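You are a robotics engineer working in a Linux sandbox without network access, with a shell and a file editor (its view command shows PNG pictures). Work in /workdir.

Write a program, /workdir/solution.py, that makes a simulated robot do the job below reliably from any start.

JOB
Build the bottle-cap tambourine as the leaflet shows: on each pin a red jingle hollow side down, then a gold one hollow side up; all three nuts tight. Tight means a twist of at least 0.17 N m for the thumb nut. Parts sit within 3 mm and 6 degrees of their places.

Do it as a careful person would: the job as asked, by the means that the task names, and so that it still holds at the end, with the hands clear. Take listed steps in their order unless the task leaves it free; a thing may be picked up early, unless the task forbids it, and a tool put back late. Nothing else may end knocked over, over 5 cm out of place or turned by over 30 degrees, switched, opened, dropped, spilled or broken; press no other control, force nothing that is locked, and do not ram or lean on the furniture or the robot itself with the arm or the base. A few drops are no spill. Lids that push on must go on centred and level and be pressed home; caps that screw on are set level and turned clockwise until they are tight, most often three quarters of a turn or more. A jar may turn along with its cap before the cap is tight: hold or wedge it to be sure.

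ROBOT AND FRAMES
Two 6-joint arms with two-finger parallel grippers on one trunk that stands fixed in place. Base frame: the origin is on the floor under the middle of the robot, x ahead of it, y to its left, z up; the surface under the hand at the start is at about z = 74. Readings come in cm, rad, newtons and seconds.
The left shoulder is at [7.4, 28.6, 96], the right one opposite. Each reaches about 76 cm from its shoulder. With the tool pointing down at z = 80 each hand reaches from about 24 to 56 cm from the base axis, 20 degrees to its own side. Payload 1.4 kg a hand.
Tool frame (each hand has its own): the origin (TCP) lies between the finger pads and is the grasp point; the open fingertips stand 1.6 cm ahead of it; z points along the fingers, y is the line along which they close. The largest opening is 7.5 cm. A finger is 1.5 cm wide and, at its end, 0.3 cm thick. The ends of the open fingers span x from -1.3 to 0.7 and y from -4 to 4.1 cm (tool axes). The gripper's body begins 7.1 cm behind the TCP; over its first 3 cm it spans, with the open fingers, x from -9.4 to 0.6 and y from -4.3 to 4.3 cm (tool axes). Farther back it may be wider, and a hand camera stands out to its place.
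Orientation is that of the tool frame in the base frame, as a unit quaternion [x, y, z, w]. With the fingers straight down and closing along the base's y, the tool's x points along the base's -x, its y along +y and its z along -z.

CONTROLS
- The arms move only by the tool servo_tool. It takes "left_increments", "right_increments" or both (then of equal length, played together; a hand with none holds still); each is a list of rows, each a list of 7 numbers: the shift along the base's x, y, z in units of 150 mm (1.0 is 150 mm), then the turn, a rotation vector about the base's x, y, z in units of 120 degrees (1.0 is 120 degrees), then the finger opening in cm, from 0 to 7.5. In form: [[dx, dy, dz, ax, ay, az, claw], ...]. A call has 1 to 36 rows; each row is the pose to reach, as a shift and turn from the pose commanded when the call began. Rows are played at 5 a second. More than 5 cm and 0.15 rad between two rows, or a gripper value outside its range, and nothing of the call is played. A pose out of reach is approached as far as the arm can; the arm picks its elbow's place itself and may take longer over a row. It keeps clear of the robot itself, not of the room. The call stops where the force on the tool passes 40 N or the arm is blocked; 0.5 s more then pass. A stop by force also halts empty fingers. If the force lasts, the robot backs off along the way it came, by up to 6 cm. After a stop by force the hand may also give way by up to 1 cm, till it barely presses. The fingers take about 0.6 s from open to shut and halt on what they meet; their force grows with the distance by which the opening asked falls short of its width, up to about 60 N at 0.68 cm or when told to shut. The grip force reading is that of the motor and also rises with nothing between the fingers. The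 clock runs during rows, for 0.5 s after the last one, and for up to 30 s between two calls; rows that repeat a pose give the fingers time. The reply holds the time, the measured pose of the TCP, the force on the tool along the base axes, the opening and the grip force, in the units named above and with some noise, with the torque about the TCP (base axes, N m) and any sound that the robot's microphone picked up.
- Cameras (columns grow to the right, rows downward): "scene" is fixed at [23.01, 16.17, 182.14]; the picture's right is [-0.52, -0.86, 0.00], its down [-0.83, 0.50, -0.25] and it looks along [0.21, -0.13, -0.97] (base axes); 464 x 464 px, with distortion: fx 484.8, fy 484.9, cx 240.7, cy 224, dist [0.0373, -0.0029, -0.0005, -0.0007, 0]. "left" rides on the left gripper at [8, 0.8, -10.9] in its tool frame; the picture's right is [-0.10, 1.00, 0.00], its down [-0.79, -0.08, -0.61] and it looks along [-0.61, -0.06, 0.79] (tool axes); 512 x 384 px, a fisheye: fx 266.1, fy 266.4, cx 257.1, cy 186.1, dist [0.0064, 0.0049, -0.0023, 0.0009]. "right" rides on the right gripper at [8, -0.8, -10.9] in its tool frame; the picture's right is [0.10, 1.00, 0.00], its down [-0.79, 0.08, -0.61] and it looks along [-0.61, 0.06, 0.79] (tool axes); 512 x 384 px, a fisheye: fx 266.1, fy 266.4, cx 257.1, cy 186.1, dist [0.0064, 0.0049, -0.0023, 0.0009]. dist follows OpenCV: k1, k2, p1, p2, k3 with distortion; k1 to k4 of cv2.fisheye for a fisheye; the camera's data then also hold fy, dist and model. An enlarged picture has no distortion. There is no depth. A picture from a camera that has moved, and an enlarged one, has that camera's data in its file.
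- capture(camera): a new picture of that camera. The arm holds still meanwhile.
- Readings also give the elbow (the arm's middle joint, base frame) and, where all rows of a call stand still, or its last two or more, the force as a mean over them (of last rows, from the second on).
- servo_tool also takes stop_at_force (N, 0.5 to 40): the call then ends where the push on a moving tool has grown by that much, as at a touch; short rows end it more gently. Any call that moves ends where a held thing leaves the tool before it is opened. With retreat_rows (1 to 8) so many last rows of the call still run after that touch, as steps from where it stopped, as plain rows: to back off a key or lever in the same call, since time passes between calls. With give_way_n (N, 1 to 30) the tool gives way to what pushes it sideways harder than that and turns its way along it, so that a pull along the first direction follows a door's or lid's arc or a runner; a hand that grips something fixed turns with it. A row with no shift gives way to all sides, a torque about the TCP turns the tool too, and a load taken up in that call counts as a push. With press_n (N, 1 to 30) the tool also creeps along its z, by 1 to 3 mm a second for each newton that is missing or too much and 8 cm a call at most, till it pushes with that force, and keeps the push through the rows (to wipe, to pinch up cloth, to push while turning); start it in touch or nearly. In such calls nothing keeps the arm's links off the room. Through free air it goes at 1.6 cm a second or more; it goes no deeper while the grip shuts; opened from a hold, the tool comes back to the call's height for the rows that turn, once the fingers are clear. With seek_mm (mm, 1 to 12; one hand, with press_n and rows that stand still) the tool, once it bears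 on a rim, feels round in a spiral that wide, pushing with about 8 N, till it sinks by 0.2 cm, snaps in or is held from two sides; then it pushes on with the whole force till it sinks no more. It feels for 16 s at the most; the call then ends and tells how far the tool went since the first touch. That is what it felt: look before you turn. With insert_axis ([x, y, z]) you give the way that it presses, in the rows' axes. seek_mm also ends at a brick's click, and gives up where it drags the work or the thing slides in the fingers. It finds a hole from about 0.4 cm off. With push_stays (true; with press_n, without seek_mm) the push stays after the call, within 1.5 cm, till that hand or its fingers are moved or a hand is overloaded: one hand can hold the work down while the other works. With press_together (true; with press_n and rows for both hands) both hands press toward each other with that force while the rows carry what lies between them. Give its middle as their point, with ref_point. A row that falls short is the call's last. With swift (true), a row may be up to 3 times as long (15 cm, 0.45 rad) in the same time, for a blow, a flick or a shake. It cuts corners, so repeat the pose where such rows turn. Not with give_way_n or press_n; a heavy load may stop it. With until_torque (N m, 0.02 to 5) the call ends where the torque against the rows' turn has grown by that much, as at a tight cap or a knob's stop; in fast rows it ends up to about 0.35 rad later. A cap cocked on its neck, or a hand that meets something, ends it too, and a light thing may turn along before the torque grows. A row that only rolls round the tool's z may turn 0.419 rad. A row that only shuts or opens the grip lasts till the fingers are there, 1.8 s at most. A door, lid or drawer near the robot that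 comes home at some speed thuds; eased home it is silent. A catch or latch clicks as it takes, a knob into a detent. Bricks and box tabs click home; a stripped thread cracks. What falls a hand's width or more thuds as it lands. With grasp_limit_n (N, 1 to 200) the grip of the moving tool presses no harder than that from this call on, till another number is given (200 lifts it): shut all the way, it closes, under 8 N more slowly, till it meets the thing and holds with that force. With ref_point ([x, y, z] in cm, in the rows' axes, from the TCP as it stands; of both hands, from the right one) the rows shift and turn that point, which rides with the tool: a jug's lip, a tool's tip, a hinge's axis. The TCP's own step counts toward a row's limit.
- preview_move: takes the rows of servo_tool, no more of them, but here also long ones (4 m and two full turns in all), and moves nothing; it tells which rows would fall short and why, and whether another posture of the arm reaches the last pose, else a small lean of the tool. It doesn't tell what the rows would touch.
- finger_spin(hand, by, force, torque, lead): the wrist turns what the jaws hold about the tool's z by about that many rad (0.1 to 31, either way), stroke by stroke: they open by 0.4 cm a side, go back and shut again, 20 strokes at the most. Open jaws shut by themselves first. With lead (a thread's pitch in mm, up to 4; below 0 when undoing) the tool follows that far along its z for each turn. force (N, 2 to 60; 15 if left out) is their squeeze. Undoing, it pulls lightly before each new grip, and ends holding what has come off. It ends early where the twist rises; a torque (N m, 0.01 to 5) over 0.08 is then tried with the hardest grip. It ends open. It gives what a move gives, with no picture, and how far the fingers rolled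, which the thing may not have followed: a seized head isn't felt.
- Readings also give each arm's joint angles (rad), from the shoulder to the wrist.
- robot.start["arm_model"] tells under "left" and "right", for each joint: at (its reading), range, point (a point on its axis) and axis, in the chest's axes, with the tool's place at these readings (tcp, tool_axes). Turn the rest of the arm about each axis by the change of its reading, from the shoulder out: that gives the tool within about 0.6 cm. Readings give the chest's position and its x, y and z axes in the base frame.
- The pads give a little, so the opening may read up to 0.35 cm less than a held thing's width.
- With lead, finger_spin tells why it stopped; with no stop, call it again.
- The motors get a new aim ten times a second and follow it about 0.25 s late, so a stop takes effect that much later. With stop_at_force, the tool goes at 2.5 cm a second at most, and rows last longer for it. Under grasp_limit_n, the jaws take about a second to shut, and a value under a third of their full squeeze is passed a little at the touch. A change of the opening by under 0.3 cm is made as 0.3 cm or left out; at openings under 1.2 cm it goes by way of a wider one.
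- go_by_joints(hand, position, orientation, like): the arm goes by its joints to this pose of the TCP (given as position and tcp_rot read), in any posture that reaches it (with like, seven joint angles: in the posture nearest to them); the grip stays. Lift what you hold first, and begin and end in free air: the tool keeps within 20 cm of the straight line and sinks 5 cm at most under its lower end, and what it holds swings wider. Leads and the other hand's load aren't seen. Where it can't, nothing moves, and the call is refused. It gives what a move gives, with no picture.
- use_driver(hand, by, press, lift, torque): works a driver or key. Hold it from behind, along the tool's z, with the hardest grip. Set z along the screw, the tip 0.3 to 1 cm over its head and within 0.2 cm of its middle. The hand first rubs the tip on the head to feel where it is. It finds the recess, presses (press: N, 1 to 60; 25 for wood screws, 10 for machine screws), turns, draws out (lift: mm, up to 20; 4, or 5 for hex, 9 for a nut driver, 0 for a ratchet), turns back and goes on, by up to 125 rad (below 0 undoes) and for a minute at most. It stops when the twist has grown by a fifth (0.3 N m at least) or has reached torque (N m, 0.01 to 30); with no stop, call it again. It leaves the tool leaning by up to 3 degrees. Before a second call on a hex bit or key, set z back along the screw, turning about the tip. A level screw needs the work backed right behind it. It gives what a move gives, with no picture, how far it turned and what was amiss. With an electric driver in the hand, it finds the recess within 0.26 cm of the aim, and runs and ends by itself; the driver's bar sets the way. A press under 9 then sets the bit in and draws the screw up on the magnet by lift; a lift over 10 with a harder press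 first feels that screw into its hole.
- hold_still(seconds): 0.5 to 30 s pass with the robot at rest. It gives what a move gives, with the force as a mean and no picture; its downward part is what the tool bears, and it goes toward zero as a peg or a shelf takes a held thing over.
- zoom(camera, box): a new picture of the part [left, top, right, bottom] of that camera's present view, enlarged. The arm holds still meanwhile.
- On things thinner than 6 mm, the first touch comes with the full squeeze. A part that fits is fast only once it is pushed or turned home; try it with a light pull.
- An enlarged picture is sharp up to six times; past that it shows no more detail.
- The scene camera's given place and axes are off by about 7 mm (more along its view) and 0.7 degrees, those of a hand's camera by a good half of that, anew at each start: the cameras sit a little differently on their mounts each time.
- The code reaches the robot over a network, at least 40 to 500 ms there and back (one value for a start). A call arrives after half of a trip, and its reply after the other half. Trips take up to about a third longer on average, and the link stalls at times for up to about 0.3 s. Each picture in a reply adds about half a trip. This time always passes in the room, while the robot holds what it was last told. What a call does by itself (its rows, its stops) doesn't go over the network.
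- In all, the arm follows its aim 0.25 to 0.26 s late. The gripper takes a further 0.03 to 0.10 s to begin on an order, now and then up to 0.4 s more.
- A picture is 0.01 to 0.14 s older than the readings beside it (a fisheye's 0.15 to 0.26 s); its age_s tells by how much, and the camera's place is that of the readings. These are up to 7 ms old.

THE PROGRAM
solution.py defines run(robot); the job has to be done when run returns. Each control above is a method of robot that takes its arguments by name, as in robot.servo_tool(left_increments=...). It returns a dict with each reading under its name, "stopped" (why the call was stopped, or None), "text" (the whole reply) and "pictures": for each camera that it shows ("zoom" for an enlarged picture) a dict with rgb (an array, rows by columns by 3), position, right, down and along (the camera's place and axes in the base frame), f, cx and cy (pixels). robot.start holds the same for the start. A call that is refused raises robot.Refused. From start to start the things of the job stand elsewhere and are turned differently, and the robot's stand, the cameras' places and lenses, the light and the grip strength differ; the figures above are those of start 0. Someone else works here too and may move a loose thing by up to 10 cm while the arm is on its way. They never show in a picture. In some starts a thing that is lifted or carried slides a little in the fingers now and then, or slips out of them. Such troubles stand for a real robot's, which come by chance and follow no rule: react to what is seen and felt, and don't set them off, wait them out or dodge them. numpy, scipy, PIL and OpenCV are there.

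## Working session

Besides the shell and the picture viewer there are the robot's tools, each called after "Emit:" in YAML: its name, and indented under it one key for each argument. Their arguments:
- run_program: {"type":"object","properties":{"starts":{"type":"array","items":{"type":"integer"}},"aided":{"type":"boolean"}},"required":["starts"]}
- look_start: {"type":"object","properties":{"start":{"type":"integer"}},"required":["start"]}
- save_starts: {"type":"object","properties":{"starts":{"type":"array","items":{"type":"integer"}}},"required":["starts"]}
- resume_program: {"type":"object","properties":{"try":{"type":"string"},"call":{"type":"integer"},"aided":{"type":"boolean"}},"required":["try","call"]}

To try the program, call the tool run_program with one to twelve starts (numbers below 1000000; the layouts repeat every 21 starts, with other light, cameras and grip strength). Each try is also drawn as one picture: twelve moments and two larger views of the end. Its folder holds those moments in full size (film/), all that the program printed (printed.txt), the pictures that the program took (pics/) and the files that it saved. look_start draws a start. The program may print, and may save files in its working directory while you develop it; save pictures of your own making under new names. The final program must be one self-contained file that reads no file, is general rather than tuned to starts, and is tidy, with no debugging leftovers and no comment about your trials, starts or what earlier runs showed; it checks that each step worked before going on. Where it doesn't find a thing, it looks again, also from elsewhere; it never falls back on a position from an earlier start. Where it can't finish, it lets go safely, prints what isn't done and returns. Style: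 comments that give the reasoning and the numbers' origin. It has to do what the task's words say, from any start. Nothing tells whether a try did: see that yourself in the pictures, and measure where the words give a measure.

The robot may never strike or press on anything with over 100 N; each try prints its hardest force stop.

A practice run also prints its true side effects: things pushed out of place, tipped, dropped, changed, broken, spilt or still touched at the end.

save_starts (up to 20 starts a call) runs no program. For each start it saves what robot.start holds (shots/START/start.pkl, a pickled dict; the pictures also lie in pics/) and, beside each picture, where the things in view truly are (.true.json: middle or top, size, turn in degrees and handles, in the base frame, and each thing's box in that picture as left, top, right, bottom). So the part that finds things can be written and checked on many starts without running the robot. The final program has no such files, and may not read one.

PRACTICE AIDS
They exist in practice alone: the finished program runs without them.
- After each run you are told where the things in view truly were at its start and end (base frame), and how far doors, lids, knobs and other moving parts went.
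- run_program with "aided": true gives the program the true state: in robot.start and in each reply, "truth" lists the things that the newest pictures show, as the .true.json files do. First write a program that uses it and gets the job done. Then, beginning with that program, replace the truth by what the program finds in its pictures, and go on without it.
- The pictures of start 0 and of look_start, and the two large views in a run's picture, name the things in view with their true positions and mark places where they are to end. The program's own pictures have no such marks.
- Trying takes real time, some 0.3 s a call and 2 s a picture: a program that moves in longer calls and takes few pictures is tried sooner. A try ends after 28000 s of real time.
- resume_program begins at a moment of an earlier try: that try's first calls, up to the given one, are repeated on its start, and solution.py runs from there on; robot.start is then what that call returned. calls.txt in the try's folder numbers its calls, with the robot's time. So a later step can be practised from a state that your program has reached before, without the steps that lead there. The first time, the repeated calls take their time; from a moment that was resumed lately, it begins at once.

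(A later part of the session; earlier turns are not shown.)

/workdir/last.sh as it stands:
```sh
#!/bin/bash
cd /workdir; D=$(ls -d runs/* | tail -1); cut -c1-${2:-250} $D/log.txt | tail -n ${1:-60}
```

Emit:
resume_program:
  try: "018_start7"
  call: 243
  aided: true

```text
start 7: the program ran to its end; ended at 617 s after 90 calls; force stops 0; side effects: tamb upper is still touched; picture: runs/019_start7/film.png
truly, at the start (base frame, cm): pinned hoop middle [43.4, -4.0, 76.6], turned 0.0 degrees; teal hoop middle [36.8, 26.0, 75.9], turned -90.0 degrees; red jingle middle [39.0, -27.0, 76.5], turned -101.0 degrees; gold jingle middle [44.5, -28.1, 77.0], turned -101.0 degrees; red jingle middle [38.0, -32.1, 76.5], turned -78.0 degrees; gold jingle middle [43.5, -33.2, 77.0], turned -78.0 degrees; red jingle middle [37.0, -37.2, 76.5], turned -55.0 degrees; gold jingle middle [42.5, -38.3, 77.0], turned -55.0 degrees; red jingle middle [35.9, -42.3, 76.5], turned -32.0 degrees; gold jingle middle [41.4, -43.4, 77.0], turned -32.0 degrees; red jingle middle [34.9, -47.4, 76.5], turned -9.0 degrees; gold jingle middle [40.4, -48.5, 77.0], turned -9.0 degrees; spacer bead middle [27.3, 3.1, 75.1], turned 46.0 degrees; spacer bead middle [25.3, 11.1, 75.1], turned -53.0 degrees; spacer bead middle [21.1, 8.1, 75.1], turned -74.0 degrees; thumb nut middle [28.3, -15.2, 74.4], turned -66.0 degrees
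truly, at the end (base frame, cm): pinned hoop middle [42.9, -4.4, 76.6], turned -3.0 degrees; teal hoop middle [42.9, -4.5, 77.5], turned -94.0 degrees; red jingle middle [39.0, -27.0, 76.5], turned -101.0 degrees; gold jingle middle [44.5, -28.1, 77.0], turned -101.0 degrees; red jingle middle [38.0, -32.1, 76.5], turned -78.0 degrees; gold jingle middle [43.5, -33.2, 77.0], turned -78.0 degrees; red jingle middle [37.0, -37.2, 76.5], turned -55.0 degrees; gold jingle middle [42.5, -38.3, 77.0], turned -55.0 degrees; red jingle middle [35.9, -42.3, 76.5], turned -32.0 degrees; gold jingle middle [41.4, -43.4, 77.0], turned -32.0 degrees; red jingle middle [34.9, -47.4, 76.5], turned -9.0 degrees; gold jingle middle [40.4, -48.5, 77.0], turned -9.0 degrees; spacer bead middle [48.5, -10.6, 76.0], turned 53.0 degrees; spacer bead middle [43.4, 3.9, 76.0], turned -47.0 degrees; thumb nut middle [36.7, -9.9, 78.4], turned -111.0 degrees; thumb nut middle [23.9, -11.1, 74.4], turned -179.0 degrees
```

```bash
cd /workdir && ./last.sh 80 200 | grep -v -E "hoop \["
```

```text
[246] NUT [0.13 0.06 3.33] 0.75 [('pin', [43.0, -4.3, 76.6], -2.0), ('thu', [36.9, -9.9, 78.7], -91.0)]
[247] room True [0.34 0.87 1.51 0.44 0.93 0.47]
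[248] over [-0.4, 0.6, -0.6]
[249] press [ 0.49 -0.47 -0.3 ] [-0.8, 0.2, 7.4] [0.12, 0.05, -0.03]
[249] checkpoint
[253]    [-0.01 -0.16 -0.05] 1.9 0.05 2.28 8.5 lag6 42.5
[254]    [-0.11 -0.11 -0.07] 1.7 0.1 2.28 8.8 lag6 37.4
[255]    [-0.02 -0.04  0.01] 1.8 0.06 2.28 9.2 lag6 38.8
[256]    [-0.04 -0.01 -0.  ] 2.2 0.07 2.28 9.4 lag6 46.7
[261] NUT [0.05 0.05 3.1 ] 0.84 [('pin', [43.0, -4.3, 76.6], -3.0), ('thu', [36.9, -9.9, 78.7], 113.0)]
[261] checkpoint
[265]    [ 0.06 -0.2  -0.03] 1.9 0.09 2.44 6.9 lag6 44.3
[266]    [-0.04 -0.12 -0.07] 1.8 0.1 2.44 7.3 lag6 40.7
[267]    [ 0.05 -0.04  0.01] 2.0 0.11 2.44 7.2 lag6 42.7
[268]    [0.02 0.   0.01] 2.0 0.12 2.44 7.4 lag6 46.6
[273] NUT [0.02 0.05 3.07] 0.82 [('pin', [43.0, -4.3, 76.6], -3.0), ('thu', [36.9, -9.9, 78.6], -45.0)]
[273] checkpoint
[277]    [ 0.02 -0.21 -0.1 ] 2.0 0.08 2.28 6.2 lag6 44.9
[278]    [-0.08 -0.14 -0.13] 1.7 0.1 2.28 6.5 lag6 39.7
[279]    [ 0.01 -0.05 -0.04] 1.8 0.07 2.28 6.4 lag6 39.8
[280]    [-0.01  0.03 -0.03] 1.9 0.1 2.28 5.9 lag6 43.8
[285] NUT [0.11 0.06 3.08] 0.82 [('pin', [43.0, -4.3, 76.6], -3.0), ('thu', [36.9, -9.9, 78.6], 158.0)]
[285] checkpoint
[289]    [ 0.03 -0.16 -0.15] 2.0 0.11 2.44 7.3 lag6 45.7
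[290]    [ 0.   -0.13 -0.17] 1.9 0.12 2.44 6.9 lag6 42.0
[291]    [ 0.08 -0.08 -0.1 ] 1.9 0.11 2.44 6.9 lag6 42.5
[292]    [ 0.03 -0.05 -0.11] 1.9 0.09 2.44 7.5 lag6 46.6
[297] NUT [-0.1   0.05  3.06] 0.74 [('pin', [43.0, -4.3, 76.6], -3.0), ('thu', [36.8, -9.9, 78.6], 0.0)]
[297] checkpoint
[301]    [ 0.04 -0.11 -0.1 ] 2.0 0.08 2.28 12.1 lag6 45.6
[302]    [-0.01 -0.11 -0.12] 1.7 0.11 2.28 12.2 lag6 40.1
[303]    [ 0.1  -0.08 -0.03] 1.8 0.12 2.28 12.3 lag6 42.1
[304]    [ 0.07 -0.08 -0.03] 2.0 0.11 2.28 12.5 lag6 46.3
[309] NUT [-0.06  0.05  3.06] 0.80 [('pin', [42.9, -4.3, 76.6], -3.0), ('thu', [36.8, -9.9, 78.5], -156.0)]
[309] checkpoint
[313]    [-0.03 -0.21 -0.17] 2.0 0.05 2.44 7.3 lag6 45.2
[314]    [-0.11 -0.13 -0.22] 1.7 0.1 2.44 7.5 lag6 41.7
[315]    [-0.01 -0.09 -0.14] 1.9 0.11 2.44 7.6 lag6 43.0
[316]    [-0.04 -0.01 -0.12] 1.9 0.09 2.44 7.6 lag6 43.7
[321] NUT [0.09 0.05 3.04] 0.75 [('pin', [42.9, -4.4, 76.6], -3.0), ('thu', [36.7, -9.9, 78.5], 45.0)]
[321] checkpoint
[325]    [-0.01 -0.19 -0.1 ] 1.8 0.1 2.28 6.3 lag6 41.1
[326]    [-0.09 -0.14 -0.11] 1.7 0.06 2.28 6.3 lag6 42.2
[327]    [ 0.   -0.08 -0.03] 2.0 0.1 2.28 5.7 lag6 44.1
[328]    [-0.03  0.01 -0.04] 2.3 0.11 2.28 6.2 lag6 49.7
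[333] NUT [0.12 0.06 3.05] 0.77 [('pin', [42.9, -4.4, 76.6], -3.0), ('thu', [36.7, -9.9, 78.4], -111.0)]
[333] checkpoint
```

```bash
cd /workdir && ls && wc -l src/*.py harness.py dev.py solution.py && cat solution.py && cat harness.py
```

```text
__pycache__
build.sh
core.py
dev.py
harness.py
hoopfit.py
last.sh
lib.py
mont.py
pics
py
runs
shots
solution.py
src
start0
tape.py
tmp
vis.py
  102 src/10_base.py
  369 src/20_vision.py
  290 src/30_arm.py
   56 src/35_calibration.py
   25 src/38_room.py
  376 src/40_job.py
   47 harness.py
   42 dev.py
   32 solution.py
 1339 total
import sys; sys.path.insert(0,'/workdir')
import harness, core
from core import *
def body(job):
    arm,entry,held=job.last; log=core.log; L=job.left
    def look():
        H=job.refit_hoop(arm.zoom_on(apply(job.hoop,post_at(6)+2*UP),125))
        P=H@flat_pose(post_at(6)+3.3*UP)
        v=arm.zoom_on(apply(P,.45*UP),46); f=fit_at(v,NUT.edges,P,[.5,.5,.7,.01,.01,1e-3],0.6,NUT.rough)
        tr=[(t['name'][:3],t['centre'],t['yaw']) for t in job.robot.capture(camera='right').get('truth',[]) if 'pinned' in t['name'] or ('nut' in t['name'] and t['centre'][2]>76)]
        log('NUT',(inverse(H)@f.pose)[:3,3]-post_at(6),'%.2f'%f.share,tr); return f.pose[:3,3]
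    b=arm.bearing(arm.pose[:3,3]); c=look()
    p=job.hoop[:3,3]+POST_RING*heading(1.18)+CAP*UP
    R=turn([-0.7,0,0])@hand_axes(0,0); P=pose(R,p-R@[-0.3,0,FINGERTIP]); L.opening=0
    log('room',L.has_room(raised(P,6),P), L.joints_for(P))
    L.arrive(raised(P,6),raised(P,1)); log('over',L.reply['left_force'])
    L.move(raised(P,-1.8),pace=0.5,free=False); log('press',gap(L.pose,P)[:3],L.reply['left_force'],L.reply['left_torque']); core.checkpoint(job)
    for n in range(7):
        G=lambda roll,dz=0: raised(job.grip_pose(NUT,c,b+roll,0),dz)
        now=wrapped(yaw_of(arm.pose)+np.pi-b)
        arm.move(*[G(r,0.3) for r in np.linspace(now,1.4,8)],pace=4); arm.arrive(G(1.4),pace=1)
        arm.fingers(0,grasp_limit_n=8)
        for a in np.linspace(1.4,-1.4,5)[:-1]:
            arm.follow([arm.joints_for(G(r)) for r in np.linspace(a,a-0.7,8)[1:]],free=False)
            r=arm.reply; lag=arm.solve(arm.command,arm.q)[0]-arm.q
            log('  ',gap(arm.pose,G(a-0.7))[:3],'%.1f'%np.degrees(gap(arm.pose,G(a-0.7))[5]),r['right_torque'][2],r['right_width'],r['right_grip_force'],'lag6 %.1f'%(lag[5]*1e3))
            if lag[5]>0.09: break
        arm.fingers(3.9); arm.move(raised(arm.pose,0.3),pace=0.5,rest=1); c=look()
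        core.checkpoint(job)
        if lag[5]>0.09: break
def run(robot):
    harness.go(robot,resume=('018_start7',243),body=body)
"""Development only: taping, checkpoints and resuming."""
import sys; sys.path.insert(0,'/workdir')
import pickle, io, traceback, numpy as np, core
from tape import Tape, End
np.set_printoptions(precision=2,suppress=True,linewidth=200)
KINDS=lambda:{k.name:k for k in vars(core).values() if isinstance(k,core.Kind)}
class P(pickle.Pickler):
    def persistent_id(s,o):
        if isinstance(o,Tape): return 'robot'
        if isinstance(o,core.Kind): return o.name
class U(pickle.Unpickler):
    def persistent_load(s,i): return s.robot if i=='robot' else KINDS()[i]
def _getstate(v):
    d=dict(v.__dict__); d['layers']={}; return d
core.View.__getstate__=_getstate
def load(path,robot):
    u=U(open(path,'rb')); u.robot=robot; return u.load()
def go(robot,resume=None,body=None,quiet=True):
    """resume: (run dir, call)."""
    tape=Tape(robot); base=resume[1] if resume else 0
    lf=open('log.txt','w')
    def log(*w):
        print('[%d]'%(base+tape.i),*w,file=lf,flush=True)
        if not quiet: print(*w)
    def checkpoint(job):
        with open('ck_%d.pkl'%(base+tape.i),'wb') as f: P(f).dump(job)
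        log('checkpoint')
    core.log=log; core.checkpoint=checkpoint
    job=load('/workdir/runs/%s/ck_%d.pkl'%resume,tape) if resume else core.Job(tape)
    with open('ck_start.pkl','wb') as f: P(f).dump(job)
    try: (body or core.Job.steps)(job)
    except Exception:
        log(traceback.format_exc()); print(traceback.format_exc()[-400:])
    return job
def offline(d,body=None,upto=None,quiet=True):
    """Replay a run's tape through the present code; returns the job and all fits made."""
    tape=Tape(None,d+'/tape.pkl',upto or 0); fits=[]
    init=core.Fit.__init__
    def spy(s,view,shape,*a,**k):
        init(s,view,shape,*a,**k); s.shape=shape; s.call=tape.i; s.args=(a,k); s.model=[e for e in shape(core.inverse(s.local)[:3,3])]; fits.append(s)
    core.Fit.__init__=spy; core.log=(lambda *w:None) if quiet else (lambda *w:print('[%d]'%tape.i,*w))
    job=load(d+'/ck_start.pkl',tape)
    try: (body or core.Job.steps)(job)
    except End: pass
    except Exception: traceback.print_exc()
    core.Fit.__init__=init
    return job,fits
```

```bash
cd /workdir && cat src/10_base.py src/30_arm.py
```

```text
import cv2
import numpy as np
from scipy import ndimage
from scipy.optimize import least_squares, nnls
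from scipy.spatial.transform import Rotation

TABLE = 74.0
UP = np.array([0.0, 0.0, 1.0])

# The kit's measures (cm). Eight posts stand 45 degrees apart; counted from a bolt they are:
BOLTS, PINS = (0, 3, 6), (1, 2, 4, 5, 7)
HOOP_OUTER, HOOP_INNER, HOOP_THICK, POST_RING = 10.0, 6.6, 0.9, 8.3
BOLT_HIGH, BOLT_RADIUS, PIN_HIGH, PIN_RADIUS = 4.4, 0.28, 2.7, 0.17
HOOP_TOP, STAND_TOP = TABLE + HOOP_THICK, TABLE + 1.5
FINGERTIP = 1.6         # from the TCP to the ends of the fingers


class Trouble(Exception):
    """A step that could not be done."""


# ---------------------------------------------------------------- geometry

def turn(vector):
    return cv2.Rodrigues(np.asarray(vector, float))[0]


def turn_of(R):
    return Rotation.from_matrix(R).as_rotvec()


def pose(R, p):
    T = np.eye(4)
    T[:3, :3], T[:3, 3] = R, p
    return T


def flat_pose(p, yaw=0.0):
    return pose(turn([0, 0, yaw]), p)


def shifted(T, by):
    return pose(T[:3, :3], T[:3, 3] + by)


def raised(T, by):
    return shifted(T, by * UP)


def at_height(T, z):
    return raised(T, z - T[2, 3])


def inverse(T):
    return pose(T[:3, :3].T, -T[:3, :3].T @ T[:3, 3])


def apply(T, points):
    return np.asarray(points, float) @ T[:3, :3].T + T[:3, 3]


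def squared_up(R):
    u, _, vt = np.linalg.svd(R)
    return u @ vt


def gap(A, B):
    """Shift and turn that lead from pose B to pose A."""
    return np.r_[A[:3, 3] - B[:3, 3], turn_of(A[:3, :3] @ B[:3, :3].T)]


def between(A, B, share):
    d = gap(B, A) * share
    return pose(turn(d[3:]) @ A[:3, :3], A[:3, 3] + d[:3])


def yaw_of(T):
    return np.arctan2(T[1, 0], T[0, 0])


def heading(angle):
    return np.array([np.cos(angle), np.sin(angle), 0.0])


def wrapped(angle, period=2 * np.pi):
    return (angle + period / 2) % period - period / 2


def apart(a, b):
    """Distance on the table."""
    return np.hypot(a[0] - b[0], a[1] - b[1])


def hand_axes(yaw, lean=0.0):
    """Fingers down, closing level; the hand camera looks toward yaw and the fingertips lean that way."""
    return turn([0, 0, yaw]) @ turn([0, -lean, 0]) @ np.diag([-1.0, 1.0, -1.0])


def camera_pose(picture):
    axes = np.array([picture["right"], picture["down"], picture["along"]], float).T
    return pose(squared_up(axes), picture["position"])


# ---------------------------------------------------------------- arms

JOINTS = [0, 1, 3, 4, 5, 6]     # the third entry of the readings is no joint
# Every exact move ends with the joints turning this way, so friction and backlash always sit on the
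# same side. Joints 2 to 4 turn as they do when the hand sinks; 1 and 5 push the fingertips to
# opposite sides, as do 3 and 4, so a small correction in any direction needs no reversal.
FORWARD = np.array([1.0, 1.0, 1.0, -1.0, 1.0, 1.0])
RUN_UP = np.array([0.016, 0.022, 0.020, 0.016, 0.016, 0.016])   # rad; twice the backlash and more
FRICTION = np.array([0.007, 0.022, 0.013, 0.013, 0.012, 0.012])  # rad that a joint trails; refined on the way


class Arm:
    """One arm. All poses taken and given are true ones: the readings with the calibration applied."""

    def __init__(self, robot, name):
        start = robot.start
        model = start["arm_model"][name]
        chest = np.array(start["chest axes"]).T
        origin = np.array(start["chest position"])
        self.robot, self.name = robot, name
        self.side = 1 if name == "left" else -1
        self.q0 = np.array(model["at"])[JOINTS]
        self.limits = np.array(model["range"])[JOINTS].T
        self.points = np.array(model["point"])[JOINTS] @ chest.T + origin
        self.axes = np.array(model["axis"])[JOINTS] @ chest.T
        self.axes /= np.linalg.norm(self.axes, axis=1)[:, None]
        self.tool0 = pose(squared_up(chest @ np.array(model["tool_axes"]).T), chest @ model["tcp"] + origin)
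        self.base = self.points[0]
        self.roll_sense = np.sign(self.axes[5, 2])
        self.given_mount = inverse(self.tool0) @ camera_pose(start["pictures"][name])
        self.mount = self.given_mount.copy()
        self.errors = np.zeros(10)
        self.forward = FORWARD * [1, 1, 1, 1, -self.side, 1]
        self.trail = np.array([FRICTION, FRICTION])     # when turning down, when turning up
        self.sense = np.zeros(6)
        self.q = self.q0.copy()
        self.command = self.tool0.copy()
        self.lost = False
        self.opening = 7.5
        self.take(start)
        self.lens = View(self, start["pictures"][name])

    # -- kinematics

    def chain(self, q):
        """Tool pose and Jacobian at joint angles q."""
        R, p = np.eye(3), np.zeros(3)
        points, axes = np.zeros((6, 3)), np.zeros((6, 3))
        for i in range(6):
            points[i], axes[i] = R @ self.points[i] + p, R @ self.axes[i]
            R = R @ turn(self.axes[i] * (q[i] - self.q0[i]))
            p = points[i] - R @ self.points[i]
        T = pose(R, p) @ self.tool0
        return T, np.vstack([np.cross(axes, T[:3, 3] - points).T, axes.T])

    def solve(self, T, q):
        """Joint angles for a tool pose, and by how much they miss it (cm; 1 rad counts as 20)."""
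        weights = np.array([1, 1, 1, 20, 20, 20.0])
        for _ in range(50):
            at, J = self.chain(q)
            miss = gap(T, at) * weights
            if np.abs(miss).max() < 3e-4:
                break
            J = J * weights[:, None]
            step = np.linalg.solve(J.T @ J + 0.02 * np.eye(6), J.T @ miss)
            q = np.clip(q + step * min(1, 0.3 / np.abs(step).max()), *self.limits)
        return q, np.abs(miss).max()

    def misreading(self, q):
        """True minus read joint angles: an offset each, and sag in step with the weight's lever."""
        levers = [np.sin(q[1]), np.sin(q[1] + q[2]), np.sin(q[1] + q[2] + q[3]), np.cos(q[4])]
        return self.errors[:6] + np.r_[0, self.errors[6:] * levers, 0]

    def pose_at(self, q):
        return self.chain(q + self.misreading(q))[0]

    def joints_for(self, T):
        """Read joint angles that put the tool truly at T; None where the arm has no room to work there."""
        bearing = self.bearing(T[:3, 3])
        roll = wrapped(np.arctan2(-T[0, 1], T[1, 1]) - bearing)
        true, miss = self.solve(T, np.array([-self.side * bearing, 0.6, 1.4, 1.0, 1.57, self.roll_sense * roll]))
        q = true - self.misreading(true - self.misreading(true))
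        # The margins leave room for run-up and friction lead; the elbow must not lock straight.
        roomy = np.all(q > self.limits[0] + [0.05, 0.05, 0.25, 0.05, 0.05, 0.05]) and np.all(q < self.limits[1] - 0.05)
        return q if miss < 0.02 and roomy else None

    def reaches(self, *poses, bent=0.3):
        """Whether the arm gets to all poses with the elbow bent by that much (rad) at least."""
        return all(q is not None and q[2] > bent for q in map(self.joints_for, poses))

    def bearing(self, point):
        return np.arctan2(point[1] - self.base[1], point[0] - self.base[0])

    @property
    def pose(self):
        return self.pose_at(self.q)

    # -- motion

    def take(self, reply):
        """Keep the readings. Joints (0.1 degree steps) and pose (0.1 mm, 1 mrad) are merged by their precision."""
        self.reply = reply
        n = self.name
        self.width = reply[n + "_width"]
        self.read = pose(Rotation.from_quat(reply[n + "_tcp_rot"]).as_matrix(), reply[n + "_position"])
        q = np.radians(np.round(np.degrees(reply[n + "_joint angles"]), 1))[JOINTS]
        at, J = self.chain(q)
        weights = 1 / np.array([0.01, 0.01, 0.01, 0.001, 0.001, 0.001])
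        J = J * weights[:, None]
        self.q = q + np.linalg.solve(J.T @ J + np.eye(6) / 0.0005 ** 2, J.T @ (gap(self.read, at) * weights))

    def rows(self, poses):
        scale = [15.0] * 3 + [np.radians(120)] * 3
        return {self.name + "_increments": [[*map(float, gap(T, self.command) / scale), float(self.opening)] for T in poses]}

    def send(self, aims, **options):
        """Play commanded poses, cut into rows and calls that servo_tool accepts."""
        poses, last = [], self.command
        for T in aims:
            d = gap(T, last)
            parts = int(max(np.linalg.norm(d[:3]) / 4.8, np.linalg.norm(d[3:]) / 0.145)) + 1
            poses += [between(last, T, (k + 1) / parts) for k in range(parts)]
            last = T
        for first in range(0, len(poses), 36):
            batch = poses[first:first + 36]
            reply = self.robot.servo_tool(**self.rows(batch), **options)
            self.take(reply)
            self.command = batch[-1]
            if reply["stopped"] or "out of reach" in reply["text"]:
                log("   ARM", reply["stopped"], [line for line in reply["text"].split("\n") if "out of reach" in line])
                self.lost, self.sense = True, np.zeros(6)
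                if reply["stopped"]:
                    self.command = self.read
                return False
        return True

    def regain_track(self):
        """After a stop the commanded pose is unknown. go_by_joints takes an absolute one; it needs free air."""
        if self.lost:
            T = self.read
            self.take(self.robot.go_by_joints(hand=self.name, position=T[:3, 3].tolist(),
                                              orientation=Rotation.from_matrix(T[:3, :3]).as_quat().tolist(),
                                              like=list(self.reply[self.name + "_joint angles"])))
            self.command, self.sense, self.lost = T, np.zeros(6), False

    def rise(self, z, pace=2.0):
        """Straight up to height z at least; where the command is unknown, by steps from wherever it is."""
        if not self.lost and self.pose[2, 3] < z - 0.5:
            self.move(at_height(self.pose, z), pace=pace, free=False)
        for _ in range(3):
            if self.lost and self.pose[2, 3] < z - 1:
                self.send([raised(self.command, z - self.pose[2, 3])])
        self.regain_track()

    def has_room(self, *poses):
        """Whether the robot would go through these poses without meeting itself."""
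        joints = [self.joints_for(T) for T in poses]
        if any(q is None for q in joints):
            return False
        text = self.robot.preview_move(**self.rows([self.chain(q)[0] for q in joints]))["text"]
        return "short" not in text

    @staticmethod
    def load(q):
        """The shoulder's friction grows with the weight's lever."""
        return np.array([1, 0.6 + 0.6 * np.sin(q[1]), 1, 1, 1, 1])

    def lead(self, q):
        """How far each command has to be ahead of its joint; a resting joint's lies midway, so it can't creep."""
        down, up = self.trail * self.load(q)
        return (up - down) / 2 + self.sense * (up + down) / 2

    def follow(self, path, rest=0, free=True):
        """Run through joint angles, each joint's command leading by what its friction makes it trail.

        After rest rows the leads are taken back, so that nothing creeps on while a picture is taken.
        """
        aims, last, run, self.sense = [], self.q, np.zeros(6), np.zeros(6)
        for q in path:
            moving = np.abs(q - last) > 0.003
            sense = np.where(moving, np.sign(q - last), self.sense)
            run = np.where(sense == self.sense, run, 0) + np.abs(q - last) * moving
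            self.sense, last = sense, np.where(moving, q, last)
            aims.append(self.chain(q + self.lead(q))[0])
        sense = self.sense
        if rest:
            self.sense = np.zeros(6)
            aims += aims[-1:] * rest + [self.chain(path[-1] + self.lead(path[-1]))[0]]
        if not self.send(aims):
            return False
        if free and rest and not self.lost:
            short = np.clip((path[-1] - self.q) * sense, -0.012, 0.012) * (run > 0.012)
            self.trail[(sense > 0).astype(int), range(6)] += 0.25 * short
        return True

    def path_through(self, poses, pace, q=None):
        """Joint angles along straight lines, at pace cm a row, eased at both ends."""
        q = self.q if q is None else q
        corners = [self.pose_at(q), *poses]
        lengths = [max(np.linalg.norm(d[:3]), 30 * np.linalg.norm(d[3:]), 1e-3)
                   for d in (gap(b, a) for a, b in zip(corners, corners[1:]))]
        marks = np.r_[0, np.cumsum(lengths)]
        rows = int(np.ceil(marks[-1] / pace * 1.2)) + 1
        s = np.arange(1, rows + 1) / rows
        path = []
        for at in marks[-1] * (0.4 * s + 0.6 * s * s * (3 - 2 * s)):
            leg = min(np.searchsorted(marks, at) - 1, len(lengths) - 1)
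            T = between(corners[leg], corners[leg + 1], (at - marks[leg]) / lengths[leg])
            true = self.solve(T, q + self.misreading(q))[0]
            q = true - self.misreading(true - self.misreading(q))
            q = np.clip(q, self.limits[0] + [0.03, 0.03, 0.2, 0.03, 0.03, 0.03], self.limits[1] - 0.03)
            path.append(q)
        return path

    def move(self, *poses, pace=3.5, rest=0, free=True):
        return self.follow(self.path_through(poses, pace), rest, free)

    def run_in(self, goal, joints=1):
        """The end of an exact move: the chosen joints come to their goal turning forward."""
        return [goal - joints * self.forward * RUN_UP * (1 - share) for share in (0, 0, 0.35, 0.65, 0.85, 1)]

    def arrive(self, *poses, pace=3.5):
        """Move through poses and come to rest at the last one."""
        goal = self.joints_for(poses[-1])
        if goal is None:
            raise Trouble("the %s arm cannot reach %s" % (self.name, np.round(poses[-1][:3, 3], 1)))
        end = self.run_in(goal)
        return self.follow(self.path_through([*poses[:-1], self.pose_at(end[0])], pace) + end[1:], rest=2)

    # The last centimetre onto a post is made by the shoulder alone. With several joints turning, each
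    # sticks and slips in its own time and the hand wobbles by 1 to 3 mm; one joint's arc is always the same.

    def sunk(self, q, point, z):
        """Joint angles after the shoulder has brought a point of the tool's frame to height z."""
        for _ in range(2):
            step = np.eye(6)[1] * 0.01
            here, there = (apply(self.pose_at(a), point)[2] for a in (q, q + step))
            q = q + step * (z - here) / (there - here)
        return q

    def landing(self, q, points, targets):
        """By how much (level, cm) the shoulder's arc would bring each point beside its target."""
        return np.array([(apply(self.pose_at(self.sunk(q, p, t[2])), p) - t)[:2] for p, t in zip(points, targets)])

    def aim(self, points, targets, within):
        """Trim the wrist till the points would land on their targets; the finest joints that can do it are used.

        The wrist's pitch comes to rest about 0.7 mm off its goal, at random, so strokes are repeated till one hits.
        """
        for trial in range(12):
            miss = self.landing(self.q, points, targets)
            if np.linalg.norm(miss, axis=1).max() < within * (1 + trial / 12):
                return True
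            effects = np.array([(self.landing(self.q + 0.01 * e, points, targets) - miss).ravel() * 100 for e in np.eye(6)[3:]]).T
            for joints in ([2], [1], [0], [1, 2], [0, 2], [0, 1], [0, 1, 2]):
                step = np.zeros(3)
                step[joints] = np.linalg.lstsq(effects[:, joints], -miss.ravel(), rcond=None)[0]
                left = np.linalg.norm(miss + (effects @ step).reshape(-1, 2), axis=1).max()
                if left < 0.7 * within and np.abs(step).max() < 0.07:
                    break
            step = np.r_[0, 0, 0, step]
            if np.abs(step).max() > 0.07 or not self.follow(self.run_in(self.q + step, step != 0), rest=2):
                return False
        return False

    def sink(self, point, z, then):
        """The shoulder lowers a point to height z, and the whole arm goes on to the pose then."""
        low = self.sunk(self.q, point, z)
        arc = list(np.linspace(self.q, low, int(abs(low[1] - self.q[1]) / 0.008) + 3)[1:])
        return self.follow(arc + [low] + self.path_through([then], 0.4, low), rest=1, free=False)

    def fingers(self, opening, rows=1, **options):
        self.opening = opening
        return self.send([self.command] * rows, **options)

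    # -- sight

    def capture(self):
        return View(self, self.robot.capture(camera=self.name)["pictures"][self.name])

    def zoom(self, middle, half):
        """Enlarge the square around a pixel, kept inside the picture."""
        u, v = np.clip(middle, half, np.array(self.lens.rgb.shape[1::-1]) - half)
        box = [int(round(x)) for x in (u - half, v - half, u + half, v + half)]
        return View(self, self.robot.zoom(camera=self.name, box=box)["pictures"]["zoom"])

    def zoom_on(self, point, half):
        return self.zoom(self.lens.pixels(apply(inverse(self.pose @ self.mount), point)), half)
```

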